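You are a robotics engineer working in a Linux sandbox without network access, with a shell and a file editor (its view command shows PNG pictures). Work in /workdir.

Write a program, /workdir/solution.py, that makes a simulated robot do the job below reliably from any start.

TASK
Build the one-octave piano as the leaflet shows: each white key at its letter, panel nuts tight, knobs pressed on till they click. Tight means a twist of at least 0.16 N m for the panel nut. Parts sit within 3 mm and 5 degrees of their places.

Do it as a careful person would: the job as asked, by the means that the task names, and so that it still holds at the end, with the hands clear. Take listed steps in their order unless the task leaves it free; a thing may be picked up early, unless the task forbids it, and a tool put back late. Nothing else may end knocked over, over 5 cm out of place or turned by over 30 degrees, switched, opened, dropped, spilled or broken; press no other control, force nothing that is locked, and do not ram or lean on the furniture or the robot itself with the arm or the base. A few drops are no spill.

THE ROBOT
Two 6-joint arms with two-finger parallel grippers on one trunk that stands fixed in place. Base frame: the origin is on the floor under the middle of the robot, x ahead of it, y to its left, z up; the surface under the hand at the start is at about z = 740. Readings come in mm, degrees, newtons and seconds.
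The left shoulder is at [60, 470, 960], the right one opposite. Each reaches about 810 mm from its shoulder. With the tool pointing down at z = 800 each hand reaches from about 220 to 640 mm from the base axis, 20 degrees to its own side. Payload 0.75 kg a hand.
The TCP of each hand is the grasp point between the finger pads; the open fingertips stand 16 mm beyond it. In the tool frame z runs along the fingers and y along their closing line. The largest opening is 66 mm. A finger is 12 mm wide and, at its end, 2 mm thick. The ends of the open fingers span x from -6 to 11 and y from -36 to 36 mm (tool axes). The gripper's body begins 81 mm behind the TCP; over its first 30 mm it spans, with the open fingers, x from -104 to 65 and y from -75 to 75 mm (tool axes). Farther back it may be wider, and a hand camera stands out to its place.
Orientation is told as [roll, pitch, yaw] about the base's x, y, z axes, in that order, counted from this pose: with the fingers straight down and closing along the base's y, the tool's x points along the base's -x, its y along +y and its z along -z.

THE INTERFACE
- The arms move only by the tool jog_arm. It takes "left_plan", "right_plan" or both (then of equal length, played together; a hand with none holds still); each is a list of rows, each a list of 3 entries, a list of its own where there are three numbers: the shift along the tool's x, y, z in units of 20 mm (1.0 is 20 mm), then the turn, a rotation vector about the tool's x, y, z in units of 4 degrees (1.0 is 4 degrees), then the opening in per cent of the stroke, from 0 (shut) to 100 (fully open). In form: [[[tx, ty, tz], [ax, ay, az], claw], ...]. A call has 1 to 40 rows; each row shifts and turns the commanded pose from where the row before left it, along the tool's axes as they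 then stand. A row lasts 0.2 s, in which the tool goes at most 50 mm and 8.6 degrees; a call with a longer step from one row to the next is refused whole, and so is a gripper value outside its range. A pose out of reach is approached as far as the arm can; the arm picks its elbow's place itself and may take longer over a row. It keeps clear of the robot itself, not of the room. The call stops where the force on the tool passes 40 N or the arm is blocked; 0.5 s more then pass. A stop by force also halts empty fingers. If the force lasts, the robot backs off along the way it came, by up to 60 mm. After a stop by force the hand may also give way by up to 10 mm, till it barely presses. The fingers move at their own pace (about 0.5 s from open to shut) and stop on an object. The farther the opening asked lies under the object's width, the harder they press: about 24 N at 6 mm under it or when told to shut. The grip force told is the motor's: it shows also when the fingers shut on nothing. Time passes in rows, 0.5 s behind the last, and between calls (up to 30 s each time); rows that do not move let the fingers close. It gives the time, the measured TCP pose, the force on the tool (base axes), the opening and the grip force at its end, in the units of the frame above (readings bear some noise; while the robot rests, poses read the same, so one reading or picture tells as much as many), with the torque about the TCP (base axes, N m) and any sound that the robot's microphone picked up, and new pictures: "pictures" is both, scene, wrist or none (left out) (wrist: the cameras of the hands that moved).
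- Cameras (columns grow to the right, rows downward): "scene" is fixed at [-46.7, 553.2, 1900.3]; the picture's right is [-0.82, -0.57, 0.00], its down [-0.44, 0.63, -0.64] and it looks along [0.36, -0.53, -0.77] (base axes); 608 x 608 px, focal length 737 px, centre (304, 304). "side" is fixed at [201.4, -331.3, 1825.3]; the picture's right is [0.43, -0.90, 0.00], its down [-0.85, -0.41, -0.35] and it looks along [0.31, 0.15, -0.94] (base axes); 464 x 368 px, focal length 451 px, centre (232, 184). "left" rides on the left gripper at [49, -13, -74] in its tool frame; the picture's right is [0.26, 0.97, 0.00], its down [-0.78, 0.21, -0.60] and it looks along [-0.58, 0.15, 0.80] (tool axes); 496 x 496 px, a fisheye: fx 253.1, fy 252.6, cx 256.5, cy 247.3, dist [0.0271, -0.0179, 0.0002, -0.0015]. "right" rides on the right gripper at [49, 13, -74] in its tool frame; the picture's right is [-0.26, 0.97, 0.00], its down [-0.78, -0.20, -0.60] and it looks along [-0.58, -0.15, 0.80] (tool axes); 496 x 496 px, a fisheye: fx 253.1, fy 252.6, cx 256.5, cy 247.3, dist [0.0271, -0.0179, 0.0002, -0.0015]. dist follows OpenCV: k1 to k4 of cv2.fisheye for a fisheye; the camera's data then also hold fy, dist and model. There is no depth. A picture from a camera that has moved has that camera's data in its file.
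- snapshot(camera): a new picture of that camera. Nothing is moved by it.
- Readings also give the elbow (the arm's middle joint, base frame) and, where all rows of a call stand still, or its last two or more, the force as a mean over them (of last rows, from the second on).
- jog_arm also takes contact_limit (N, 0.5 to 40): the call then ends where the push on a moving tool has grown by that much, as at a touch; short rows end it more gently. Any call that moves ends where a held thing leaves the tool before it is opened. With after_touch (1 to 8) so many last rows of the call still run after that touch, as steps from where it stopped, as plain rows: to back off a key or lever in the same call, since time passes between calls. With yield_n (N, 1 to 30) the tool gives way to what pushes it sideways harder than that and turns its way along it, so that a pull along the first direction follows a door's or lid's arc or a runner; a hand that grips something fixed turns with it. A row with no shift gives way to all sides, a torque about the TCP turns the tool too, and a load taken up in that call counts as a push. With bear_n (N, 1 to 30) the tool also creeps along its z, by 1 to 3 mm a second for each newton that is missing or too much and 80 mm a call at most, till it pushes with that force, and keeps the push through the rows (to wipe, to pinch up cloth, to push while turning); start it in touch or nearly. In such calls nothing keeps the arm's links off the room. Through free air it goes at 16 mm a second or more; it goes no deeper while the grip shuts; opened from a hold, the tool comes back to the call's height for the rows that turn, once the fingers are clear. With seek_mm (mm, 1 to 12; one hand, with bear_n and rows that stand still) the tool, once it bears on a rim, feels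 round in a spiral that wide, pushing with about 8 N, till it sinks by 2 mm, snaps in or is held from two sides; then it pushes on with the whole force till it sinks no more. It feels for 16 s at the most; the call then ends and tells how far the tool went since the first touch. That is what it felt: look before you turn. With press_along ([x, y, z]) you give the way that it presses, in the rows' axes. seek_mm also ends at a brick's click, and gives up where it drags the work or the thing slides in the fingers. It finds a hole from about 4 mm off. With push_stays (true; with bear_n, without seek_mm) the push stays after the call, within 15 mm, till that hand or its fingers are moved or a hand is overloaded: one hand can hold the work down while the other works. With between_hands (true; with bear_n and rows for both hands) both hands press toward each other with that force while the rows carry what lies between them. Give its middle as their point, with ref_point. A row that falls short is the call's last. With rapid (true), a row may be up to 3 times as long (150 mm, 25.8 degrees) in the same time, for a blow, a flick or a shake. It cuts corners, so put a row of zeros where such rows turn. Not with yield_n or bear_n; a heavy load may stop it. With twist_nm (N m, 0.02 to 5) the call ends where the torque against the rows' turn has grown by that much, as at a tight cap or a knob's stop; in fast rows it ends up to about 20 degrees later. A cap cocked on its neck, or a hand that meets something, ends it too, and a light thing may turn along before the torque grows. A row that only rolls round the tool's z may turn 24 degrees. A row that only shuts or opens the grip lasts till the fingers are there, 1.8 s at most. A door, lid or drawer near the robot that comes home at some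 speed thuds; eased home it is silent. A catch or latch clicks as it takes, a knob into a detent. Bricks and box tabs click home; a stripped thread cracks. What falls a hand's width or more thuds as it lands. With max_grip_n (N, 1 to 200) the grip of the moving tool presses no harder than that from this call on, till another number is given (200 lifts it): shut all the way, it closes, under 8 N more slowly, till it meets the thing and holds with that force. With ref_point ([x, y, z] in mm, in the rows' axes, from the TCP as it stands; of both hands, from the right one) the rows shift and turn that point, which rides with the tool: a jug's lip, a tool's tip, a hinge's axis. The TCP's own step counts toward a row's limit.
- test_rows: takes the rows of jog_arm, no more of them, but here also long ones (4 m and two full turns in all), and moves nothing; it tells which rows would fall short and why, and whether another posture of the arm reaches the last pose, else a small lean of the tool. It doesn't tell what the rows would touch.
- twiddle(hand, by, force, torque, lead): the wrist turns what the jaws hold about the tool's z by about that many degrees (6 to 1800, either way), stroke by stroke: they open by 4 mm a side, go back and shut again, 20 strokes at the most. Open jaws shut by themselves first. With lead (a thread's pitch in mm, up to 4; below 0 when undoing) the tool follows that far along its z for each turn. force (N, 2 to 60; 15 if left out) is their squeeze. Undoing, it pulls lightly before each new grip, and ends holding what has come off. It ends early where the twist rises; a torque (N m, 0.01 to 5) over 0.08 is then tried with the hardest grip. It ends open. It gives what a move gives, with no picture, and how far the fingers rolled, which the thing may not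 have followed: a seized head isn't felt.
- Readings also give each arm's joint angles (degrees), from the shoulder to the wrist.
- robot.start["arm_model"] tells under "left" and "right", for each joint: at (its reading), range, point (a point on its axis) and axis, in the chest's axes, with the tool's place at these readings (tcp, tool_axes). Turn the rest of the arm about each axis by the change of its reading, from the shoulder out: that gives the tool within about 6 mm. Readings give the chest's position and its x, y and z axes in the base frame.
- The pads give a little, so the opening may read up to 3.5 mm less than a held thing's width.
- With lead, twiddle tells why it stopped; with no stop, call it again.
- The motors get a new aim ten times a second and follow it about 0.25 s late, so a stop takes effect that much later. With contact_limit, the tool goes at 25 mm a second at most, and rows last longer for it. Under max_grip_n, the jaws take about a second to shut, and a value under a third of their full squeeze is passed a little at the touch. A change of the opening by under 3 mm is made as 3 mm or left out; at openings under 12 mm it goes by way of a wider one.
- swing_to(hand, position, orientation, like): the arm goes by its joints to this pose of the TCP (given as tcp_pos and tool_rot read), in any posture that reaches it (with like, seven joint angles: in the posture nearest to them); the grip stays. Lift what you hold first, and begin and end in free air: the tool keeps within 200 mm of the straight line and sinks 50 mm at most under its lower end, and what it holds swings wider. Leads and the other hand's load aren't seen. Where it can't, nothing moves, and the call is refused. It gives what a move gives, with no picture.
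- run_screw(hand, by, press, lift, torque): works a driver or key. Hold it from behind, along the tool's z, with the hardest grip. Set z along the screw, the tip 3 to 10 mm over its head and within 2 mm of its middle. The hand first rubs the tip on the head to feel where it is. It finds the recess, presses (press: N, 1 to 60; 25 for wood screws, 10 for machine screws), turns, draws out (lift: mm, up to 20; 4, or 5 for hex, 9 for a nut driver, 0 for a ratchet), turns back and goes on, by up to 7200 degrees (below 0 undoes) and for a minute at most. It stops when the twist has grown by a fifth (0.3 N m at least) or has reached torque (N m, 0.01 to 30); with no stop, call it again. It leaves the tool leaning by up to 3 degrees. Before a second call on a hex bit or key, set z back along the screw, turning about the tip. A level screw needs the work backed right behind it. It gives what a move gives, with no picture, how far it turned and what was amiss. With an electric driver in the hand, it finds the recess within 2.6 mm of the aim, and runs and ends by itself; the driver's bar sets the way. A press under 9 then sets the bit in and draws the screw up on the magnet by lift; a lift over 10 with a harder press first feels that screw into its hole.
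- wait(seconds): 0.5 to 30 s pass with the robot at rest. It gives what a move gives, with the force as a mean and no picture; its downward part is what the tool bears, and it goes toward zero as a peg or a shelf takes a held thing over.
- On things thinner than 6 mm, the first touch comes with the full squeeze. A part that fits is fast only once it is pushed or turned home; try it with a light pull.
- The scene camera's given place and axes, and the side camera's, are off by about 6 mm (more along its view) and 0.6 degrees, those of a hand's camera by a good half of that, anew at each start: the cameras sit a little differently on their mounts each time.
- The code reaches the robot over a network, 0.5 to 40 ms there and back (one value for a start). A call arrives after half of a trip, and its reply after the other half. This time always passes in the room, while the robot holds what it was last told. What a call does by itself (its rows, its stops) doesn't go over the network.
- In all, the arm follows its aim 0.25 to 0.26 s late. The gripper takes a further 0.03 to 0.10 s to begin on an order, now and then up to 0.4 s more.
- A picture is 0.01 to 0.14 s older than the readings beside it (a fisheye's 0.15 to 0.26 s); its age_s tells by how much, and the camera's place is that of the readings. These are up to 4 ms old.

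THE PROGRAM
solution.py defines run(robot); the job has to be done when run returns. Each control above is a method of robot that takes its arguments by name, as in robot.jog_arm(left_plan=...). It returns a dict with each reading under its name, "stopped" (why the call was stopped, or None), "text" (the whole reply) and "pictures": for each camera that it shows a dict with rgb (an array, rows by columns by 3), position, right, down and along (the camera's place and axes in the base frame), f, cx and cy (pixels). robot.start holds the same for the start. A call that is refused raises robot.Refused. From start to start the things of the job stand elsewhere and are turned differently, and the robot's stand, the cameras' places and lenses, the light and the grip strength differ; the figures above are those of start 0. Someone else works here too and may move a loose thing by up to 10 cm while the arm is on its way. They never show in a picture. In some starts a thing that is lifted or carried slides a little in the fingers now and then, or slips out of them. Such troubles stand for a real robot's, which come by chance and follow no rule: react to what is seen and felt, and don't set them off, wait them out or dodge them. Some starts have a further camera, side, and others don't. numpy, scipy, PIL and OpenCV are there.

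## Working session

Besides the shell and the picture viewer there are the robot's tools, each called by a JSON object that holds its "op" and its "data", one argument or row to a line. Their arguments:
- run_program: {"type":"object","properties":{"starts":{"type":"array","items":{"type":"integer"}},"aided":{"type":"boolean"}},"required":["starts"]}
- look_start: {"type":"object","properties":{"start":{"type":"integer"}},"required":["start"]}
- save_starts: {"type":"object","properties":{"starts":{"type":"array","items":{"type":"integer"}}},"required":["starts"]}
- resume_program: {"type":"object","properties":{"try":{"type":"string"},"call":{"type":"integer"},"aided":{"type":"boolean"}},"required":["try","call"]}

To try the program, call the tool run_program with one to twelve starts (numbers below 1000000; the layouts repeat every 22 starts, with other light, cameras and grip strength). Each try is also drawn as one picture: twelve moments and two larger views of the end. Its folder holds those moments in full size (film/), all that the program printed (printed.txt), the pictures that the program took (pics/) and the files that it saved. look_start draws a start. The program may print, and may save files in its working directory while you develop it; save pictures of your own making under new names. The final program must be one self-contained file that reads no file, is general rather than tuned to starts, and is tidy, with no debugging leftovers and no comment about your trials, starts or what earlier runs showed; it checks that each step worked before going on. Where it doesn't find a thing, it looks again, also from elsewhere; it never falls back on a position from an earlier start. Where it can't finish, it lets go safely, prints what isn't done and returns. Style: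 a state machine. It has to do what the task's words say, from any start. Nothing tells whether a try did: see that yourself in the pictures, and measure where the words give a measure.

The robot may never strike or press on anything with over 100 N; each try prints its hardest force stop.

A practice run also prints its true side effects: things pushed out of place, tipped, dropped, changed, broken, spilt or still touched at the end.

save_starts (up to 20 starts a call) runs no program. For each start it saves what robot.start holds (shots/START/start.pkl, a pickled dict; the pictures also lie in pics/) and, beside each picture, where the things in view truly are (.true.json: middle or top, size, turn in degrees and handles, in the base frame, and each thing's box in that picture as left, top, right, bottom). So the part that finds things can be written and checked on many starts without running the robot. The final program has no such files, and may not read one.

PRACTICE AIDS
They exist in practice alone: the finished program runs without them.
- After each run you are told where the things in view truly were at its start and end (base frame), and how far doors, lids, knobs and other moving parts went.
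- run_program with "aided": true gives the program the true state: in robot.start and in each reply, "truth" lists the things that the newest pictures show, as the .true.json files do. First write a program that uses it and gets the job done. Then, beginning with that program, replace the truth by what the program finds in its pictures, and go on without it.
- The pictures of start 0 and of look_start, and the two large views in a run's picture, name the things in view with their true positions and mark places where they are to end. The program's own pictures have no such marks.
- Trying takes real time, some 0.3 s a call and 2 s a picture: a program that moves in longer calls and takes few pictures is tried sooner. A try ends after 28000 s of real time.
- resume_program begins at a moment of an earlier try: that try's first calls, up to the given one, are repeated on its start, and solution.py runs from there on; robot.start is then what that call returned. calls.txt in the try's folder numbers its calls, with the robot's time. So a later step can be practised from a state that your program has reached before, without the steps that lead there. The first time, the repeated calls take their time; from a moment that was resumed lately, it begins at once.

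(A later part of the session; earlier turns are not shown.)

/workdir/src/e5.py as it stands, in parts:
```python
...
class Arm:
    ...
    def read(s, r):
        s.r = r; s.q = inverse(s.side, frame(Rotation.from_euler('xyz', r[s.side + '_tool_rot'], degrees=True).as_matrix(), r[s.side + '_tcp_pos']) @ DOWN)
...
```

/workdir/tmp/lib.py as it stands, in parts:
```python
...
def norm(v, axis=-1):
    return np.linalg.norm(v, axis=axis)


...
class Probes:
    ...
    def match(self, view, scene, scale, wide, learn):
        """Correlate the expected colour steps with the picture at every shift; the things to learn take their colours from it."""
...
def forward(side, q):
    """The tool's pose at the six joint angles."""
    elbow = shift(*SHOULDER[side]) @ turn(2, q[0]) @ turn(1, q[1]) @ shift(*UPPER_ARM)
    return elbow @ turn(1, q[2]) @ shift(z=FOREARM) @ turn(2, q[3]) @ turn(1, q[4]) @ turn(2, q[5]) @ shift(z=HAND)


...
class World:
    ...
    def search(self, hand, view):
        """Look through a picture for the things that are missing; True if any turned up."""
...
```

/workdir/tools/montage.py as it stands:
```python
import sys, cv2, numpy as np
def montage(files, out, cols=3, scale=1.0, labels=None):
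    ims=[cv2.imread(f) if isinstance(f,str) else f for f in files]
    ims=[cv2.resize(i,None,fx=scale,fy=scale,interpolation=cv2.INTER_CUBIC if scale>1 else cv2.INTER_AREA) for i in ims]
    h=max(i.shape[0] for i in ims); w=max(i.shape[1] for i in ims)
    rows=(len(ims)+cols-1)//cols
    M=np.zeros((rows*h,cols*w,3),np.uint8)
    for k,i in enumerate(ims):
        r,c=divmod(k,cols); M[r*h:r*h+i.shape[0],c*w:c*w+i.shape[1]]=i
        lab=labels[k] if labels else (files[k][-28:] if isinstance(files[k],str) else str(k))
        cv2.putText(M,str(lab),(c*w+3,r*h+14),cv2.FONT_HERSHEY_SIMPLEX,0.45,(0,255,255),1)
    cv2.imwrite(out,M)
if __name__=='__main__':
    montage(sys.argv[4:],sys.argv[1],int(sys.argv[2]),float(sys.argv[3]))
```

```bash
cd /workdir; cat lib/70_job.py
```

```text
# ---------------------------------------------------------------- the job

State = enum.Enum('State', 'SURVEY CHOOSE FIND CLEAR PULL PICK SET_DOWN FIT SCREW TIGHTEN PRESS CHECK RECOVER FINISH')
PARK = dict(left=shift(300, 400, 950) @ DOWN, right=shift(330, -400, 950) @ DOWN)
VIEWPOINTS = dict(right=((380, -170), (490, -200), (540, -340), (560, -480), (370, -480), (290, -340), (280, -150)),
                  left=((380, 70), (490, 110), (590, 210), (450, 250), (310, 230), (280, 60)))
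ANCHORS = dict(right=(((550, -160), 10), ((550, -160), 50), ((450, -170), 0), ((560, -260), 30), ((500, -100), -30), ((380, -170), 0)),
               left=(((440, 20), -50), ((440, 20), -90), ((520, 100), -80), ((350, -20), -25), ((440, 20), -20), ((350, -20), -70)))
FINGERTIPS = TIP + [(-25, 0, 0), (25, 0, 0)]
NUDGED = np.array([0.7, 0.7, 0, 0, 0, 0.3])
HEAD_SWING = 0.9
SIDESTEPS = ((0, 0), (0, 0), (-0.6, 0.2), (0.6, 0.2), (0, -0.6), (0, 0.8), (-1.1, 0), (1.1, 0))
STROKE, THREAD_PITCH, THREAD_LENGTH, TIGHT = 130.0, 1.0, 6.5, 0.175


class Job:
    """The state machine.  Each state is a method that does one step, checks it and names the next state."""

    def __init__(self, robot):
        self.world = World({side: inverse(side, Arm.reading(robot.start, side)) for side in SHOULDER})
        self.arms = {side: Arm(robot, self.world, side) for side in SHOULDER}
        self.planner = Planner(self.world)
        self.todo, self.fast, self.state = list(LEAFLET), set(), State.SURVEY
        self.arm = self.thing = self.leg = self.tug = self.seat = None
        self.count = Counter()

    def step(self):
        try:
            self.state = getattr(self, self.state.name.lower())()
        except Trouble as trouble:
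            print(f'{self.todo[0].name if self.todo else "end"}: {trouble}')
            self.trace('TROUBLE', trouble)
            self.state = State.RECOVER

    # ---- helpers

    @property
    def held(self):
        return self.thing if self.thing is not None and self.arm is not None and self.thing.parent is self.arm.hand else None

    def spent(self, what, limit):
        """Count one more attempt for the present part; True if that is one too many."""
        self.count[what] += 1
        return self.count[what] > limit

    def use(self, side):
        """Take this arm into use, with the other one out of its way."""
        if self.arm is not None and self.arm.side != side:
            self.travel(PARK[self.arm.side])
        self.arm = self.arms[side]
        return self.arm

    def travel(self, goal, picture=False):
        arm = self.arm
        way = self.planner.way(arm.side, goal, arm.opening if self.held is None else arm.gap, self.held)
        if not arm.aim_known or arm.rows_sent > 150:
            arm.move(way[0], step=10, free=False)
            arm.regain_aim()
        arm.move(*way, picture=picture)
        if not arm.aim_known:
            arm.regain_aim()
            arm.move(goal, picture=picture)
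        if norm(arm.miss(goal)) > 15:
            raise Trouble(f'the {arm.side} hand did not get where it was sent')

    def look(self, focus=None):
        view = View(self.arm.picture())
        view.hide_hand(self.arm.hand.mount, self.arm.gap)
        if self.held:
            self.world.loosen(self.held, 0.1 * SLIDING, inv(self.held.local) @ shift(*TIP))
        self.world.look(self.arm.hand, view, focus)
        return view, self.arm.hand.camera

    def viewpoint(self, side, place, yaw, height):
        return self.planner.within_reach(side, shift(max(place[0], TRUNK_X + 20), place[1], TABLE_Z + height) @ turn(2, yaw) @ DOWN)

    def look_from(self, side, place, yaw, height, focus=None):
        self.use(side).opening = Arm.FULL_GAP
        self.travel(self.viewpoint(side, place, yaw, height), picture=True)
        return self.look(focus)

    def look_at(self, thing, yaw, height):
        """Look at the place of a thing with the nearer hand."""
        place = (thing.pose[:3, 3] - 0.4 * height * turn(2, yaw)[:3, 0])[:2]
        side = 'right' if thing.parent or norm(place - SHOULDER['right'][:2]) < max(640, norm(place - SHOULDER['left'][:2])) else 'left'
        self.look_from(side, place, yaw, height, thing if thing.found else None)

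    def look_over(self, thing, grip):
        """Look at a thing from above its grip; True if it is as planned."""
        arm, planned, part = self.arm, thing.pose, thing.part
        arm.opening = Arm.FULL_GAP
        self.travel(self.planner.hover(arm.side, planned @ grip.tool, arm.opening), picture=True)
        self.look(thing)
        if thing.parent is None and thing.agreement < 0.4 and not self.spent('doubt', 1):
            self.world.lose(thing)
        return thing.found and thing.part is part and norm(apply(thing.pose, skin(part.shape)) - apply(planned, skin(part.shape))).max() < 12

    def come_down(self, thing, grip, opening):
        """Put the open fingers round a thing and shut them."""
        arm, goal = self.arm, thing.pose @ grip.tool
        arm.opening, above = opening, arm.rocked(raised(goal, 25), -3)
        arm.move(frame(above[:3, :3], (*above[:2, 3], arm.pose[2, 3] - 4)), above, step=8)
        for tolerance in (1.5, 2.2, 3.0):
            for notches, height in ((-2, 15), (-1, 6), (0, 0)):
                arm.step_to(arm.rocked(raised(goal, height), notches))
            self.trace('down', arm.miss(goal) @ goal[:3, :3])
            if norm(arm.miss(goal, FINGERTIPS)).max() < tolerance:
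                return self.shut(grip)
            arm.move(above, step=8, free=False)
        raise Trouble(f'the fingers did not get down round the {thing.part.name}')

    def shut(self, grip):
        self.arm.set_opening(0)
        if not grip.width - 4.5 < self.arm.gap < grip.span + 2.5:
            raise Trouble(f'the fingers shut to {self.arm.gap:.1f} mm')

    def let_go(self, parent, play):
        """Open the fingers a little and leave the held part where it is."""
        self.world.attach(self.held, parent)
        self.arm.set_opening(self.leg.grip.width + play)
        self.arm.move(raised(self.arm.pose, 14), step=4, free=False)

    def over_seat(self, height):
        """The tool's pose that has the held part at this height over its seat, a white key's head swung clear of its neighbour."""
        thing, part = self.thing, self.thing.part
        swing = turn(2, HEAD_SWING * np.clip((height - 7) / 4, 0, 1) * (part.kind == 'white'))
        pose = self.world.case.pose @ raised(self.seat, height) @ shift(*part.sockets[0]) @ swing @ shift(*-part.sockets[0])
        return self.arm.rocked(pose @ inv(thing.local), min(0, (part.meets.max() - height) / 5), apply(thing.local, part.sockets.mean(0)))

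    def socket_offsets(self):
        """How far each socket of the part is from its place, in the case's axes."""
        part = self.thing.part
        return apply(inv(self.world.case.pose @ part.seat) @ self.thing.pose, part.sockets) - part.sockets

    def ease_down(self, start, end):
        """Lower the held part in small steps and look; True if its sockets have come along."""
        heights = np.linspace(start, end, int((start - end) / 1.6) + 2)[1:]
        for height in heights:
            self.arm.follow([self.over_seat(height)], picture=height == heights[-1], free=False)
            self.trace(height)
        self.look(self.thing)
        self.trace('sockets', self.socket_offsets().ravel())
        return (self.socket_offsets()[:, 2] < np.maximum(self.thing.part.meets - 2, end + 2)).all()

    def on_axis(self, height, sigma):
        """Note that the nut or knob is on its post, at about this height."""
        case = self.world.case
        self.world.put(self.thing, case.pose @ raised(self.thing.part.seat, height), (0.2, 0.2, sigma, 0.3, 0.3, 0), case)

    def coaxial(self, height, roll):
        """The tool's pose that has the fingers' ends on the post's axis, this high over the seat, at this angle of the last joint."""
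        tool = self.world.case.pose @ raised(self.thing.part.seat, height + TIP[2]) @ DOWN
        return tool @ turn(2, roll - self.arm.hand.readings_for(tool)[5])

    def take_nut(self, offset=np.eye(4)):
        """Shut the fingers on a nut that is on its stud."""
        nut, grip = self.thing, self.planner.turning_grip(self.thing)
        grip = grip._replace(tool=grip.tool @ offset)
        if not self.look_over(nut, grip):
            raise Trouble('it is not on its stud')
        self.come_down(nut, grip, grip.width + 10)

    def trace(self, *a):
        pass

    # ---- states

    def survey(self):
        """Learn where each camera sits and how each hand stands, and look over the table with both."""
        world = self.world
        for arm in self.arms.values():
            arm.regain_aim()
        self.arms['left'].move(PARK['left'])
        for side, places in VIEWPOINTS.items():
            arm, pictures = self.use(side), []
            for place in places[::-1]:
                arm.move(self.viewpoint(side, place, 0, 190), step=30, picture=True)
                pictures.append(arm.picture())
            arm.hand.mount = calibrate_mount(pictures, forward(side, arm.hand.q), arm.gap)
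            for place, yaw in ANCHORS[side]:
                self.look_from(side, place, yaw, 190)
                if arm.hand.anchored:
                    break
            else:
                return State.FINISH
            shots = [self.look_from(side, p, 0, 190) for p in (*np.add(place, np.outer((0.25, 0.6), np.subtract(places[0], place))), *places)]
            if side == 'right':
                world.find_wall(shots[4:])
        self.seek([CASE, *LEAFLET], [(-60, 150)])
        return State.CHOOSE

    def seek(self, parts, outlooks):
        """Look for these parts round where they were last seen, then all over the table; True once all are found."""
        def missing():
            return [t for t in map(self.world.thing, parts) if not t.found]

        for thing, outlook in itertools.product([t for t in missing() if t.local is not None], outlooks):
            if not thing.found:
                self.look_at(thing, *outlook)
        sides = sorted(VIEWPOINTS, key=lambda side: side != self.arm.side)
        for outlook, side in itertools.product(outlooks, sides):
            for place in VIEWPOINTS[side]:
                if missing():
                    self.look_from(side, place, *outlook)
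        return not missing()

    def find(self):
        """Search for the case or the next part."""
        return State.CHOOSE if self.seek([CASE, self.todo[0]], [(0, 140), (-60, 150), (60, 170)]) else State.FINISH

    def choose(self):
        """Decide what the next part needs: a search, a nearer case or a pick."""
        if not self.todo or self.spent('choice', 25):
            return State.FINISH
        part, world = self.todo[0], self.world
        self.thing = self.planner.handiest(part)
        if not (world.case.found and self.thing.found):
            return State.FIND
        world.note_fixtures()
        self.planner.sway = SWAY * (1 + 0.6 * (self.count['recovery'] % 4))
        excess = self.planner.stretch(world.case.pose[None], self.todo if part is PANEL else [part])[0] - EASY_REACH
        excess = 0 if self.thing.parent is world.case else excess - 38 * (part is BOARD) + 6 * (part is PANEL)
        self.tug = self.planner.pull(self.todo) if excess > 12 and not self.spent('pull', 8) else None
        if self.tug:
            return State.PULL
        self.leg = self.planner.leg(self.thing)
        return State.PICK if self.leg and excess < (12 if part is PANEL else 45) else State.CLEAR

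    def clear(self):
        """Move away what keeps the hands from the next part, or the case from the arm."""
        if not self.spent('clearing', 6):
            clearing = self.planner.clearing(self.thing, self.todo)
            if clearing:
                self.thing, self.leg = clearing
                return State.PICK
            self.tug = None if self.leg else self.planner.make_room(self.thing)
            if self.tug:
                return State.PULL
        if self.leg:
            return State.PICK
        if self.spent('second look', 3):
            return State.FINISH
        self.look_at(self.thing, 60 * self.count['second look'] - 120, 110)
        return State.CHOOSE

    def pull(self):
        """Slide the case by one of its walls."""
        arm, case = self.use('right'), self.world.case
        grip, opening, poses = self.tug
        planned = case.pose
        if not self.look_over(case, grip):
            return State.CHOOSE
        self.come_down(case, grip, opening)
        start, tip = case.pose, apply(arm.pose, TIP)
        arm.move(*[start @ inv(planned) @ T @ grip.tool for T in poses[:TUG_STEPS]], step=7, free=False)
        arm.follow([frame((start @ inv(planned) @ poses[:TUG_STEPS][-1] @ grip.tool)[:3, :3], arm.pose[:3, 3])], free=False)
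        moved = (apply(arm.pose, TIP) - tip) * (1, 1, 0)
        arm.set_opening(opening)
        self.world.put(case, self.planner.slide(start, apply(grip.tool, TIP)[:2], yaw_of(frame(np.outer(moved, (1, 0, 0)))), norm(moved) / 28)[-1],
                       (5, 5, 0.05, 0.02, 0.02, 3))
        arm.move(raised(arm.pose, 20), step=6, free=False)
        self.look_from('right', case.pose[:2, 3] - (30, 20), 0, 130, case)
        return State.CHOOSE

    def pick(self):
        """Take the part."""
        arm, thing, grip = self.use(self.leg.side), self.thing, self.leg.grip
        if not self.look_over(thing, grip):
            return State.CHOOSE
        if self.leg.spot is None and not thing.recognised and not self.spent('reading', 3):
            self.look_from(arm.side, apply(thing.pose, (0, -30, 0))[:2], 40 * self.count['reading'] - 80, 80, thing)
            return State.CHOOSE
        self.come_down(thing, grip, self.leg.opening)
        askew = grip.span != grip.width
        seen = untwist(inv(arm.pose @ shift(*TIP)) @ thing.pose @ grip.tool @ shift(*TIP)) * (1, 0, 1, 0, 1, 0)
        self.world.put(thing, arm.pose @ shift(*TIP) @ twist(seen) @ shift(*-TIP) @ inv(grip.held), np.zeros(6), arm.hand)
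        self.world.loosen(thing, GRIPPED * (5 if askew else 1), grip.held @ shift(*TIP))
        arm.move(raised(arm.pose, 10), step=4, free=False)
        return State.FIT if self.leg.spot is None else State.SET_DOWN

    def set_down(self):
        """Lay the held part on a free spot of the table."""
        arm, thing, spot = self.arm, self.thing, self.leg.spot
        self.travel(raised(spot, 32) @ inv(thing.local), picture=True)
        self.look(thing)
        for notches, height in ((-2.5, 20), (-1.5, 11), (-0.5, 4), (0, -0.5)):
            arm.step_to(arm.rocked(raised(spot, height) @ inv(thing.local), notches), free=height > 0)
        if thing.pose[2, 3] > TABLE_Z + 6:
            raise Trouble('it did not get down to the table')
        self.let_go(None, 9)
        self.world.put(thing, on_table(*thing.pose[:2, 3], yaw_of(thing.pose)), (1.5, 1.5, 0.05, 0.02, 0.02, 1.5))
        return State.CHOOSE

    def fit(self):
        """Line the held part up over its pins by sight and lower it onto them."""
        arm, thing, world = self.arm, self.thing, self.world
        part, meet = thing.part, thing.part.meets.max()
        seat = self.seat = self.planner.fitting(thing, self.leg.grip)[0]
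        self.travel(self.over_seat(meet + 18), picture=True)
        planned = world.case.pose
        self.look(thing)
        arm.clicks = 0
        for sidestep in SIDESTEPS:
            if not world.case.found or norm(untwist(inv(planned) @ world.case.pose)) > 12:
                raise Trouble('the case is not where it was')
            if tilt_of(inv(self.leg.grip.held) @ inv(thing.local)) > (6 if thing.shape.round else 12):
                raise Trouble('it has slid in the fingers')
            self.seat = shift(*sidestep) @ seat
            for height in (12, 7, 2, -2):
                arm.step_to(self.over_seat(meet + height), picture=height == 7, free=height > 0)
                self.trace(meet + height)
                if height == 7:
                    self.look(thing)
            world.loosen(world.case, NUDGED)
            if self.ease_down(meet - 2, meet - 5):
                if thing.shape.round:
                    return State.SCREW if part.kind == 'nut' else State.PRESS
                if self.ease_down(meet - 5, min(self.planner.fitting(thing, self.leg.grip)[1], meet - 6)):
                    self.let_go(world.case, RELEASE)
                    world.put(thing, world.case.pose @ part.seat, (0.6, 0.6, 0.6, 0.4, 0.6, 0.5), world.case)
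                    return State.CHECK
            arm.move(self.over_seat(meet + 17), step=4, picture=True, free=False)
            world.loosen(world.case, NUDGED)
            self.look(thing)
        raise Trouble('it does not go onto its pins')

    def screw(self):
        """Run the nut down its stud by one stroke of the wrist, or till the twist rises."""
        arm, nut = self.arm, self.thing
        if self.spent('stroke', 30):
            return State.FINISH
        if not self.held:
            arm.roll_to(-STROKE, 22, picture=True)
            self.look(nut)
            goal = self.coaxial(self.socket_offsets()[0, 2] + 4, -STROKE)
            self.trace('nut', self.socket_offsets()[0], 'miss', arm.miss(goal, (0, 0, 16)) @ goal[:3, :3])
            if norm(self.socket_offsets()[0, :2]) > 3:
                raise Trouble('it is not on its stud')
            if norm(arm.miss(goal, (0, 0, 16))) > 1.3:
                for notches, height in ((-2, 9), (-1, 5), (0, 0)):
                    arm.step_to(arm.rocked(raised(goal, height), notches), free=height > 0)
                self.trace('   centred', arm.miss(goal, (0, 0, 16)) @ goal[:3, :3])
            self.shut(self.leg.grip)
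        height, start = self.socket_offsets()[0, 2], arm.hand.q[5]
        self.on_axis(height, 0.6)
        if height > THREAD_LENGTH - 1.2:
            arm.push(arm.pose, 7)
        runs = arm.roll_to(STROKE, 8, THREAD_PITCH, twist_nm=0.14)
        self.on_axis(max(0, height - THREAD_PITCH * (arm.hand.q[5] - start) / 360), 0.6)
        self.world.loosen(self.world.case, NUDGED)
        arm.push(arm.pose, 0)
        arm.set_opening(self.leg.grip.width + 10)
        return State.SCREW if runs else State.TIGHTEN

    def tighten(self):
        """Take the snug nut deep in the middle of the pads and turn it on in small steps, till the twist has twice read enough."""
        arm, twists = self.arm, [0.0, 0.0]
        if self.spent('tightening', 6):
            return State.FINISH
        arm.move(raised(arm.pose, 14), step=7, free=False)
        self.take_nut(shift(-TIP[0], 0, 1.2))
        while len(twists) < 13 and sorted(twists)[-2] < 1.3 * TIGHT:
            arm.roll_to(arm.hand.q[5] + 2.5, 1)
            twists.append(arm.torque)
        self.trace('twists', np.array(twists), arm.gap, arm.reply['right_grip_force'])
        if np.mean(sorted(twists)[-2:]) > TIGHT:
            self.fast.add(self.thing.part)
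        arm.set_opening(self.leg.grip.width + 10)
        self.world.loosen(self.world.case, NUDGED)
        return State.CHECK

    def press(self):
        """Push the knob down its shaft till it clicks: as it is held, or else with the fingertips on its top."""
        arm, knob = self.arm, self.thing
        height = self.socket_offsets()[0, 2]
        if not self.held:
            arm.opening = 0
            top = self.coaxial(height + knob.shape.hi[2], arm.hand.q[5]) @ shift(-TIP[0])
            self.travel(arm.rocked(raised(top, 22), -3))
            for notches, above in ((-2, 13), (-1, 5), (0, 0)):
                arm.step_to(arm.rocked(raised(top, above), notches), free=above > 0)
        home = raised(arm.pose, -height)
        for force in range(6, 37, 3):
            if arm.clicks or arm.thrust > 34 or not arm.push(home, force):
                break
            self.trace('push', force, arm.reply['right_contact_force'], arm.miss(home))
        if arm.clicks:
            self.fast.add(knob.part)
        arm.push(arm.pose, 0)
        if self.held:
            self.let_go(self.world.case, 9)
        self.on_axis(0, 1.5)
        return State.CHECK

    def check(self):
        """See from above that the part is in its seat; go on with it if it is not, or not fast."""
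        arm, thing, world = self.arm, self.thing, self.world
        part, hand = thing.part, arm.pose
        arm.move(raised(hand, 14), step=7, free=False)
        arm.opening = Arm.FULL_GAP
        if self.count['view']:
            self.look_at(thing, 50 * self.count['view'] - 100, 130)
        else:
            arm.move(self.planner.hover(arm.side, frame(hand[:3, :3], (thing.pose @ self.leg.grip.held)[:3, 3]), arm.opening), picture=True)
            world.loosen(world.case, NUDGED)
            self.look(thing)
        off, slack = self.socket_offsets(), 4.8 if part.kind == 'black' else 2.8
        self.trace('seated', untwist(inv(part.seat) @ thing.local), '%.2f/%d' % (thing.agreement, thing.edges))
        if thing.agreement < 0.2:
            if not self.spent('view', 3):
                return State.CHECK
            world.lose(thing)
            return State.CHOOSE
        if thing.shape.round and norm(off[0, :2]) < 3 and off[0, 2] < part.meets[0] - 2:
            if part.kind == 'nut' and (part not in self.fast or off[0, 2] > 2):
                self.fast.discard(part)
                self.take_nut()
                world.attach(thing, arm.hand)
                return State.SCREW
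            if part not in self.fast:
                return State.FINISH if self.spent('press', 3) else State.PRESS
        elif norm(off).max() > slack or tilt_of(thing.local) > 1.6 * slack:
            return State.CHOOSE
        elif part.kind == 'black':
            world.put(thing, world.case.pose @ part.seat, (0.4, 0.4, 0.2, 0.2, 0.3, 0.3), world.case)
        self.todo.pop(0)
        self.count.clear()
        return State.CHOOSE

    def recover(self):
        """Get the hand free and see what has become of the part."""
        arm, thing, world = self.arm, self.thing, self.world
        if self.spent('recovery', 8):
            return State.FINISH
        world.loosen(world.case, 3 * NUDGED)
        if self.held and arm.gap < self.leg.grip.width - 4.5:
            world.lose(thing)
        if not self.held:
            arm.set_opening(max(arm.opening, arm.gap + 5))
        arm.move(raised(arm.pose, 25), step=5, picture=True, free=False)
        self.look(self.held)
        if self.held:
            self.leg = self.planner.aside(thing, [(0, *self.leg[:3])]) or self.leg._replace(spot=None)
            return State.FINISH if self.leg.spot is None else State.SET_DOWN
        return State.CHECK if thing is not None and thing.parent is world.case else State.CHOOSE

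    def finish(self):
        """Let go of what is still held, and take the hands away."""
        try:
            if self.held and self.leg.spot is not None:
                self.set_down()
            elif self.held:
                self.let_go(self.world.case, RELEASE)
            for side in sorted(PARK, key=lambda side: side != self.arm.side):
                self.use(side)
                self.travel(PARK[side])
        except Trouble as trouble:
            print(trouble)
        print('Not done: ' + ', '.join(part.name for part in self.todo) if self.todo else 'The piano is built.')


def run(robot):
    job = Job(robot)
    while job.state:
        job.step()
```

```bash
cd /workdir; cat src/dev.py tools/build.sh tools/dj.py tools/v.py tools/ed.py; ls tools runs | head -100
```

```text
# ================================================================ development hooks
import pickle as _pickle, time as _time, os as _os, io as _io, traceback as _tb
np.set_printoptions(suppress=True, linewidth=200, precision=2)
def _table(robot):
    T = {k: v for k, v in globals().items() if isinstance(v, (type, Shape, Part)) and not k.startswith('_')}
    for p in [CASE, *LEAFLET]: T['part ' + p.name] = p; T['shape ' + p.name] = p.shape
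    T['robot'] = robot
    return T
def _dump(obj, path, robot=None):
    ids = {id(v): k for k, v in _table(robot).items() if v is not None}
    class P(_pickle.Pickler):
        def persistent_id(self, o): return ids.get(id(o))
    with open(path, 'wb') as f: P(f).dump(obj)
def _load(path, robot=None):
    T = _table(robot)
    class U(_pickle.Unpickler):
        def persistent_load(self, k): return T[k]
    return U(open(path, 'rb')).load()
class _Robot:
    def __init__(s, r): s.r, s.n, s.start, s.clock = r, 0, r.start, 0; s.Refused = r.Refused; s.truth = None; s.looks = 0
    def __getattr__(s, k):
        f = getattr(s.r, k)
        def g(**a):
            rep = f(**a); s.n += 1; s.clock = rep.get('clock', s.clock)
            if rep.get('truth'): s.truth = rep['truth']
            if rep.get('stopped') or k not in ('jog_arm', 'swing_to', 'snapshot') or set(a) - {'left_plan', 'right_plan', 'pictures', 'hand', 'position', 'orientation', 'like', 'camera'} or 'heard' in rep['text']:
                _say('CALL', k, {x: y for x, y in a.items() if 'plan' not in x}, ' | '.join(l for l in rep['text'].split('\n') if not l.startswith(('left_', 'chest', 'right_elbow', 'right_joint', 'clock', 'truth', 'right_t', 'right_contact')))[:900])
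            return rep
        return g
_R = None; _LOG = None; _MOVES = []
def _say(*a):
    print('[%d %.0fs]' % (_R.n, _R.clock), *a, file=_LOG, flush=True)
def _draw(view, scene):
    im = (255 * (np.clip(view.rgb[:, :, ::-1], 0, 255) / 255) ** .7).astype(np.uint8).copy()
    if scene:
        pr = Probes(view, scene, range(len(scene)), 1, 4)
        if len(pr.uv):
            sh, w = pr.nearest(np.zeros(len(pr.uv)), 3.0); q = w / (pr.strength + 1e-9) * (1 + (sh / 1.8) ** 2) ** 2
            for uv, s, w, st in zip(pr.uv, sh, q, pr.strength):
                if st > 0.05:
                    cv2.circle(im, tuple(int(v) for v in np.round(uv * 8)), 4, (0, 255, 0) if w > .3 and abs(s) < .6 else (0, 255, 255) if w > .3 and abs(s) < 1.3 else (0, 0, 255) if w > .3 else (255, 0, 255), -1, cv2.LINE_AA, 3)
    return im
_look0, _view0, _send0, _follow0 = World.look, View.__init__, Arm.send, Arm.follow
def _view(self, data): _view0(self, data); self.data = data
def _look(self, hand, view, focus=None):
    _R.looks = getattr(_R, 'looks', 0) + 1; name = 'look/%04d_%03d' % (_R.n, _R.looks)
    _dump((self, hand, view.data, np.packbits(view.free), focus), name + '.pkl'); t0 = _time.process_time()
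    was = {t: (t.found, t.part.name) for t in self.things}; p0 = hand.pose
    r = _look0(self, hand, view, focus)
    news = ['%s%s' % ('+' if t.found else '-', t.part.name) for t in self.things if t.found != was[t][0]] + ['%s=>%s' % (was[t][1], t.part.name) for t in self.things if t.found and was[t][0] and t.part.name != was[t][1]]
    _say('look', name[5:], hand.side[0], '%.1fs' % (_time.process_time() - t0), 'jump %.1f' % norm(hand.pose[:3, 3] - p0[:3, 3]), 'case %.2f/%d' % (self.case.agreement, self.case.edges),
         '%s %.2f/%d' % (focus.part.name, focus.agreement, focus.edges) if focus else '', *news,
         'poor: ' + ','.join('%s %.2f/%d' % (t.part.name, t.agreement, t.edges) for t in self.things if t.found and t.edges > t.least_edges and t.agreement < .35))
    if focus is not None and focus.parent is hand:
        _say('   in hand', untwist(shift(*-TIP) @ focus.local @ _J.leg.grip.held @ shift(*TIP)), 'to seat', untwist(inv(self.case.pose @ focus.part.seat) @ focus.pose))
    return r
def _send(self, aims, *a, **o):
    q0 = self.hand.q; r = _send0(self, aims, *a, **o)
    if len(aims): _MOVES.append((_R.n, _R.clock, self.side, q0, inverse(self.side, np.array(aims)), self.hand.q, getattr(self, 'target', None), self.sag.copy(), self.friction.copy(), _J.state.name, self.reply[self.side + '_contact_force'], self.gap))
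    self.target = None
    return r
def _follow(self, poses, *a, **k):
    self.target = self.hand.readings_for(poses[-1]); return _follow0(self, poses, *a, **k)
def _trace(self, *a):
    if not isinstance(a[0], str):
        h = a[0]; R = self.world.case.pose[:3, :3]
        _say('   h %.1f' % h, (self.arm.miss(self.over_seat(h), apply(self.thing.local, self.thing.part.sockets)) @ R).ravel(), np.array(self.arm.reply['right_contact_force']), self.arm.gap)
    else: _say('  ', *a)
def run(robot):
    global _R, _LOG, _J
    World.look, View.__init__, Arm.send, Arm.follow, Job.trace = _look, _view, _send, _follow, _trace
    _R = _Robot(robot); _LOG = open('log.txt', 'w'); _os.makedirs('look', exist_ok=True); _os.makedirs('state', exist_ok=True)
    if RESUME:
        _J, _R.n, _R.looks = _load(RESUME, _R)
    else: _J = Job(_R)
    if 'PREPARE' in globals(): PREPARE(_J)
    job = _J; t0 = _time.time()
    try:
        while job.state:
            _dump((job, _R.n, getattr(_R, 'looks', 0)), 'state/%04d_%s.pkl' % (_R.n, job.state.name), _R)
            if STOP(job): break
            extra = ''
            if job.state is State.PICK:
                g = job.leg.grip; extra = '%s tip %s lean %.0f head %.0f span %.0f open %.0f %s' % (job.leg.side, apply(g.tool, TIP), math.degrees(math.asin(g.held[2, 0])) * -1, yaw_of(g.held), g.span, job.leg.opening, '' if job.leg.spot is None else job.leg.spot[:2, 3])
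            if job.state is State.PULL: extra = 'tip %s from %s %.0f to %s %.0f' % (apply(job.tug[0].tool, TIP), job.world.case.pose[:2, 3], yaw_of(job.world.case.pose), job.tug[2][-1][:2, 3], yaw_of(job.tug[2][-1]))
            if job.state is not State.CHOOSE: _say(job.state.name, job.todo[0].name if job.todo else '', extra)
            job.step()
    except Exception:
        _say(_tb.format_exc()); print(_tb.format_exc()[-600:])
    _say('end; real %.0f s, cpu %.0f s' % (_time.time() - t0, _time.process_time()))
    _pickle.dump(_MOVES, open('moves.pkl', 'wb'))
#!/bin/bash
# build.sh [STOP expr] [resume state file]
cd /workdir
{ cat lib/*.py; cat src/dev.py; echo "STOP = lambda job: ${1:-False}"; echo "RESUME = '${2:+/workdir/$2}'"; [ -n "$3" ] && cat $3; } > solution.py
python -c "import ast;ast.parse(open('solution.py').read())"
exec(open('/workdir/tools/dl.py').read())
exec(open('/workdir/src/dev.py').read().split('class _Robot')[0])
def job(path): return _load(glob.glob('/workdir/runs/'+path+'*')[0],None)[0]
def lastjob(run): return _load(sorted(glob.glob(f'/workdir/runs/{run}/state/*'),key=os.path.getmtime)[-1],None)[0]
def look(run,name):
    w,hand,data,free,focus=_load(glob.glob(f'/workdir/runs/{run}/look/*{name}*')[0],None); v=View(data); v.free=np.unpackbits(free)[:v.free.size].reshape(v.free.shape); return w,hand,v,focus
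exec(open('/workdir/tools/dj.py').read())
# v.py run name[:x0,y0,x1,y1] ...   (plain and overlay)
run=sys.argv[1]; ims=[]; mode=os.environ.get('M','po'); S=float(os.environ.get('S',1))
for a in sys.argv[2:]:
    n,_,b=a.partition(':'); w,hand,v,f=look(run,n); box=eval(b) if b else None
    if 'o' in mode: w.look(hand,v,f)
    if 'p' in mode: ims.append(draw(v,[],S,box,mask=False))
    if 'o' in mode: ims.append(draw(v,w.others(hand),S,box))
montage(ims,'/workdir/tmp/a.png',max(1,int(1500//ims[0].shape[1])))
W='/workdir/lib/40_world.py'; A='/workdir/lib/50_arm.py'; P='/workdir/lib/60_plan.py'; J='/workdir/lib/70_job.py'; V='/workdir/lib/20_vision.py'; K='/workdir/lib/15_kit.py'; H='/workdir/lib/00_head.py'; S='/workdir/lib/10_shapes.py'; D='/workdir/src/dev.py'
def sub(f,a,b,n=1):
    s=open(f).read(); assert s.count(a)>=1,(f,a); assert n==0 or s.count(a)==n,(f,a,s.count(a)); open(f,'w').write(s.replace(a,b))
def between(f,a,b,new):
    s=open(f).read(); assert s.count(a)==1,(a,s.count(a)); i=s.index(a); j=s.index(b,i+1) if b else len(s); open(f,'w').write(s[:i]+new+s[j:])
runs:
003_start0
004_start0
004_start1
005_start2
005_start4
005_start9
006_start2
006_start4
007_start4
008_start4
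009_start1
009_start12
009_start17
009_start2
009_start4
009_start7
010_start0
010_start4
011_start4
012_start0
012_start4
013_start4
014_start4
015_start4
016_start4
017_start2
017_start4
018_start1
018_start17
018_start7
019_start7
020_start7
021_start7
022_start7
023_start7
024_start7
025_start0
025_start1
025_start2
025_start3
025_start4
025_start5
025_start6
025_start7
026_start0
026_start10
026_start12
026_start15
026_start17
026_start18
026_start2
026_start3
026_start4
026_start6
026_start7
026_start9
027_start11
027_start12
027_start13
027_start14
027_start15
027_start16
027_start18
027_start19
027_start20
027_start21
027_start3
027_start8
028_start0
028_start1
028_start2
029_start22
029_start23
029_start24
029_start26
029_start27
029_start28
029_start29
029_start31
029_start32
029_start34
029_start37
029_start39
030_start39
031_start39
032_start25
032_start30
032_start33
032_start35
032_start36
032_start38
032_start40
032_start41
032_start42
032_start43
032_start44
032_start45

tools:
```

```bash
cd /workdir; cat tools/dl.py tools/lg.py tools/st.py; ls tools; df -h . | tail -1; du -sh runs
```

```text
import glob, pickle, sys, time, json, os
os.environ.setdefault('OPENBLAS_NUM_THREADS','1')
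_src=''.join(open(f).read() for f in sorted(glob.glob('/workdir/lib/*.py')))
open('/workdir/tmp/lib.py','w').write(_src)
exec(compile(_src,'/workdir/tmp/lib.py','exec'))
np.set_printoptions(suppress=True,linewidth=220,precision=2)
sys.path.insert(0,'/workdir/tools')
from montage import montage
def truth(start):
    T={}
    for f in sorted(glob.glob(f'/workdir/shots/{start%22}/pics/*.true.json'),key=lambda f:'scene' not in f):
        for t in json.load(open(f))['things']: T.setdefault((t['name'],tuple(t['centre'])),t)
    return list(T.values())
def draw(view, scene, S=1, box=None, gamma=0.7, mask=True):
    im=(255*(np.clip(view.rgb[:,:,::-1],0,255)/255)**gamma).astype(np.uint8)
    im=cv2.resize(im,None,fx=S,fy=S,interpolation=cv2.INTER_CUBIC)
    if mask:
        m=cv2.resize(view.free,None,fx=S,fy=S,interpolation=cv2.INTER_NEAREST); cs,_=cv2.findContours(m,cv2.RETR_LIST,cv2.CHAIN_APPROX_NONE); cv2.drawContours(im,cs,-1,(255,120,0),1)
    if scene:
      pr=Probes(view,scene,range(len(scene)),1,4)
      if len(pr.uv):
        sh,w=pr.nearest(np.zeros(len(pr.uv)),3.0); q=w/(pr.strength+1e-9)*(1+(sh/1.8)**2)**2
        for uv,s,w,st in zip(pr.uv,sh,q,pr.strength):
            if st<0.05: continue
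            c=(0,255,0) if (w>0.3 and abs(s)<0.6) else (0,255,255) if (w>.3 and abs(s)<1.3) else (0,0,255) if w>0.3 else (255,0,255)
            p=((uv+.5)*S-.5)
            cv2.circle(im,(int(round(p[0]*8)),int(round(p[1]*8))),4 if S<2 else 7,c,-1,cv2.LINE_AA,3)
    if box is not None: im=im[int(box[1]*S):int(box[3]*S),int(box[0]*S):int(box[2]*S)]
    return im
"""lg.py run from to : compact log"""
import sys,re
run,a,b=sys.argv[1],int(sys.argv[2]),int(sys.argv[3]); pat=sys.argv[4] if len(sys.argv)>4 else None
for l in open(f'/workdir/runs/{run}/log.txt'):
    m=re.match(r'\[(\d+) (\d+)s\] (.*)',l)
    if not m: print(l.rstrip()); continue
    if a<=int(m[1])<=b:
        t=m[3]
        if pat and not re.search(pat,t): continue
        if t.startswith('CALL'):
            if 'stopped' not in t and 'heard' not in t: continue
            t='CALL '+' | '.join(x for x in t.split(' | ') if 'stopped' in x or 'heard' in x)[:110]
        t=re.sub(r'-?\d+\.\d+',lambda x:('%.1f'%float(x[0])) if not re.search(r'(case|twists)',t) else x[0],t); t=re.sub(r'\s+',' ',t).replace('[ ','[').replace(' ]',']').replace('. ',' ').replace('poor: ','' if t.rstrip().endswith('poor:') else 'poor:')
        print(m[1],t[:230])
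"""st.py RUNPREFIX : one line a start: tries per fit, troubles"""
import sys,re,glob
for d in sorted(glob.glob(f'/workdir/runs/{sys.argv[1]}_start*'),key=lambda d:int(d.split('start')[-1])):
    out=[]; cur=None; last=''; tr=[]
    for l in open(d+'/log.txt'):
        m=re.match(r'\[(\d+) (\d+)s\] (.*)',l)
        if not m:
            tr.append(l.strip()[:100]); continue
        t=m[3].strip(); last=m[1]+'/'+m[2]+'s'
        if re.match(r'[A-Z_]{3,} ',t) and not t.startswith(('CALL','TROUBLE')):
            s=t.split()[0]; name=re.sub(r'wide key C','W',t[len(s)+1:]); name=re.sub(r'black key ','b',name); name=re.sub(r'key |contact |top | knob','',name).replace(' nut','N').split(' ')[0]
            if s=='FIT': cur=[name,0]; out.append(cur)
            elif s in('PULL','SET_DOWN','FIND','RECOVER'): out.append([dict(PULL='pull',SET_DOWN='>',FIND='FIND'+m[1],RECOVER='')[s],1])
        if re.match(r'h [\d.]+ ',t) and cur is not None:
            h=float(t.split()[1]); 
            if len(cur)==2: cur.append(h)
            if h==cur[2]: cur[1]+=1
        if t.startswith('TROUBLE'): out.append(['{%s %s}'%(m[1],re.sub(r'the |right |arm was stopped |; the commanded.*|stopped in row \d+ \(\w+ hand\): ','',t[8:])[:44]),1])
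        if t.startswith('look') and re.search(r' -[a-z]',t): out.append(['[%s %s]'%(m[1],' '.join(re.findall(r' ([-+][a-z][^-+]*?)(?= [-+]| poor| key \w=>)',t))),1])
        if t.startswith('twists'): out.append(['tw%.2f'%sorted(eval(t[7:]))[-2:][0],1])
        if t.startswith('end'): last+=' '+t[4:]
    print(d.split('_')[-1],last,'::',' '.join(o[0]+('*%d'%o[1] if o[1]>1 else '') for o in out if o[0]),*tr[-3:])
a1.py
ag.py
ag2.py
ba.py
ba0.py
ba1.py
ba2.py
bk.py
build.sh
c1.py
c2.py
c3.py
c4.py
c5.py
chk_fk.py
crop.py
det.py
dj.py
dl.py
dv.py
ed.py
fric.py
ih.py
k1.py
k2.py
k3.py
k4.py
k5.py
k6.py
lay.py
lg.py
m1.py
m2.py
mock.py
models.py
montage.py
mt.py
mv.py
ortho.py
p1.py
p2.py
plot.py
q1.py
q2.py
q3.py
q4.py
q5.py
s1.py
s2.py
s3.py
s4.py
s5.py
s6.py
sg.py
sg2.py
st.py
t1.py
t2.py
v.py
vv.py
w1.py
why.py
/dev/vda        252G   20G   62G  25% /
18G	runs
```

```bash
cd /workdir; python tools/lg.py 032_start45 555 700 | cut -c1-220 | head -70
```

```text
555  h 3.1 [0.2 -1.1 0.3 0.2 0.0 0.8] [-3.3 -2.1 0.6] 57.8
556  h 1.6 [-0.3 -0.2 1.2 -0.3 -0.2 0.2] [-3.8 -2.5 0.5] 57.8
557  h 0.0 [0.0 0.1 0.8 0.0 0.1 1.3] [-4.7 -3 0.4] 57.8
557 look 0557_136 r 0.3s jump 0.2 case 0.73/576 top panel 0.89/226 poor:black key 2 0.19/52
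557  in hand [0.4 -0.0 -1.0 -0.0 0.0 -0.1] to seat [-0.1 0.2 1.2 0.1 -0.1 -0.1]
557  sockets [-0.1 0.4 1.1 -0.1 0.1 1.3]
559 CHECK top panel 
561 look 0561_137 r 0.3s jump 0.1 case 0.75/1056 top panel 0.73/295 poor:black key 2 0.25/50
561  seated [0.0 -0.1 0.4 -0.0 0.1 -0.1] 0.7/295
561 PICK left nut right tip [1.9 -3.2 4.] lean -0 head -60 span 23 open 35 
565 look 0565_138 r 0.2s jump 0.9 case 0.47/116 left nut 0.59/63 
569  down [0.9 -0.4 -0.1]
571 FIT left nut 
572 CALL stopped in row 7 (right hand): the held thing left the tool; the commanded pose is now the measured one
572  TROUBLE the right arm was stopped (stopped in row 7 (right hand): the held thing left the tool; the commanded pose is now the measured one)
572 RECOVER left nut 
574 look 0574_139 r 0.2s jump 0.5 case 0.70/61 
574 PICK left nut right tip [-3.2 -1.9 4.] lean -0 head -150 span 23 open 35 
577 look 0577_140 r 0.4s jump 1.0 case 0.61/269 left nut 0.72/56 +right nut 
581  down [-0.6 0.3 -0.0]
583 FIT left nut 
584 look 0584_141 r 0.2s jump 0.2 case 0.71/596 left nut 0.77/47 poor:black key 1 0.20/57
584  in hand [0.7 -0.0 -1.1 -0.0 -0.5 0.] to seat [-0.5 -1.4 25.2 -1.0 -3.9 135.]
585  h 23.0 [1.0 -2.6 -8.6] [8.9 9.2 -1.7] 20.8
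586  h 18.0 [0.6 -1.4 -1.9] [-7.9 -6.3 -0.5] 20.8
586 look 0586_142 r 0.2s jump 0.2 case 0.70/562 left nut 0.83/47 poor:black key 1 0.21/60
586  in hand [0.7 -0.0 -1.2 -0.0 -0.6 0.] to seat [0.6 -1.3 16.5 0.4 -1.4 135.1]
587  h 13.0 [0.2 -1.1 -0.6] [-8 -6.3 -0.7] 20.8
588  h 9.0 [-0.6 -0.6 -0.1] [-7.8 -6.2 0.3] 20.8
589  h 7.5 [-0.3 -0.0 1.5] [0.6 0.4 -1.4] 20.8
590  h 6.0 [-0.1 -0.2 0.8] [-4.3 -2.4 6.1] 20.8
590 look 0590_143 r 0.2s jump 0.1 case 0.69/509 left nut 0.83/47 poor:black key 2 0.34/47,black key 1 0.28/61
590  in hand [0.8 -0.0 -1.3 -0.1 -0.7 0.] to seat [0.1 -0.3 6.9 0.3 0.2 135.1]
590  sockets [0.1 -0.3 6.9]
590 SCREW left nut 
594 SCREW left nut 
595 look 0595_144 r 0.2s jump 0.1 case 0.54/410 left nut 0.66/69 
595  nut [-0.0 -0 6.3] miss [0.3 0.5 2.5]
598  centred [-0.3 -0.1 0.1]
603 SCREW left nut 
604 look 0604_145 r 0.2s jump 0.1 case 0.52/413 left nut 0.65/65 
604  nut [-0.0 0.0 5.5] miss [0.2 -0.4 -0.2]
609 SCREW left nut 
610 look 0610_146 r 0.2s jump 0.1 case 0.55/444 left nut 0.68/75 
610  nut [0.0 -0.0 4.8] miss [-0.3 -0.4 -1.5]
613  centred [0.6 -0.5 0.1]
617 SCREW left nut 
618 look 0618_147 r 0.2s jump 0.1 case 0.54/408 left nut 0.65/72 
618  nut [0.0 0 4.1] miss [0.3 -1.3 0.2]
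621  centred [-0.2 -0.4 -0.2]
625 SCREW left nut 
626 look 0626_148 r 0.2s jump 0.3 case 0.53/418 left nut 0.64/71 
626  nut [-0 0.0 3.4] miss [-0.3 -0.3 -1.1]
630 SCREW left nut 
631 look 0631_149 r 0.2s jump 0.2 case 0.53/410 left nut 0.61/68 
631  nut [-0.0 0.0 2.6] miss [-0.8 0.7 -1.2]
634  centred [-0.4 -0.4 0.5]
638 SCREW left nut 
639 look 0639_150 r 0.2s jump 0.4 case 0.52/399 left nut 0.62/69 
639  nut [0.0 0.0 2.0] miss [-0.4 -0.1 0.9]
643 SCREW left nut 
644 look 0644_151 r 0.2s jump 0.3 case 0.53/404 left nut 0.62/71 
644  nut [0.0 0.0 1.4] miss [-0.3 -0.4 0.1]
646 CALL stopped in row 27 (right hand): the torque grew by the amount asked; the commanded pose is now the measured on
648 TIGHTEN left nut 
652 look 0652_152 r 0.3s jump 0.5 case 0.72/688 left nut 0.60/60 
656  down [-0.1 1.2 1.4]
660  down [-0.3 0.4 1.2]
665  twists [0 0 0.19 0.23 0.32 0.25] 21.1 26.1
666 CHECK left nut 
```

```bash
cd /workdir; cat > tools/sl.py <<'E'
exec(open('/workdir/tools/dj.py').read())
import re
for d in sorted(glob.glob('/workdir/runs/0[23]*_start*')):
    if not os.path.exists(d+'/moves.pkl'): continue
    M={m[0]:m for m in pickle.load(open(d+'/moves.pkl','rb'))}; st=''
    for l in open(d+'/log.txt'):
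        m=re.match(r'\[(\d+) (\d+)s\] (.*)',l)
        if not m: continue
        if re.match(r'[A-Z_]{3,} ',m[3]) and not m[3].startswith('CALL'): st=m[3][:22]
        if m[3].startswith('CALL') and 'left the tool' in m[3]:
            n=int(m[1]); mv=M.get(n); row=re.search(r'row (\d+)',m[3])[1]
            if mv:
                a,b=forward(mv[2],mv[3])[:3,3],forward(mv[2],mv[5])[:3,3]; e=forward(mv[2],mv[4][-1])[:3,3]
                print(d[-12:],n,st,'row',row,'of',len(mv[4]),'from z %.0f'%(a[2]-756),'stop z %.0f'%(b[2]-756),'gone %.0f of %.0f'%(norm((b-a)[:2]),norm((e-a)[:2])))
E
python tools/sl.py
```

```text
s/025_start3 203 FIT key F  row 7 of 8 from z 11 stop z 53 gone 0 of 8
s/026_start3 135 FIT key D  row 7 of 15 from z 4 stop z 57 gone 64 of 176
s/027_start3 397 FIT black key 1  row 11 of 26 from z 23 stop z 78 gone 139 of 387
/029_start22 113 FIT key D  row 4 of 15 from z 10 stop z 61 gone 3 of 166
/029_start22 125 FIT key D  row 7 of 15 from z 7 stop z 59 gone 64 of 161
/029_start22 274 SET_DOWN key A  row 5 of 24 from z 5 stop z 36 gone 43 of 332
/029_start27 224 PICK key G right tip [ row 4 of 3 from z 2 stop z 15 gone 1 of 11
/029_start29 627 FIT right nut  row 5 of 20 from z 19 stop z 52 gone 54 of 327
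/032_start41 273 FIT key A  row 16 of 45 from z 16 stop z 66 gone 75 of 233
/032_start42 189 FIT key F  row 5 of 10 from z 23 stop z 63 gone 1 of 7
/032_start45 225 SET_DOWN key A  row 5 of 22 from z 2 stop z 36 gone 55 of 320
/032_start45 572 FIT left nut  row 7 of 25 from z 13 stop z 52 gone 91 of 423
```

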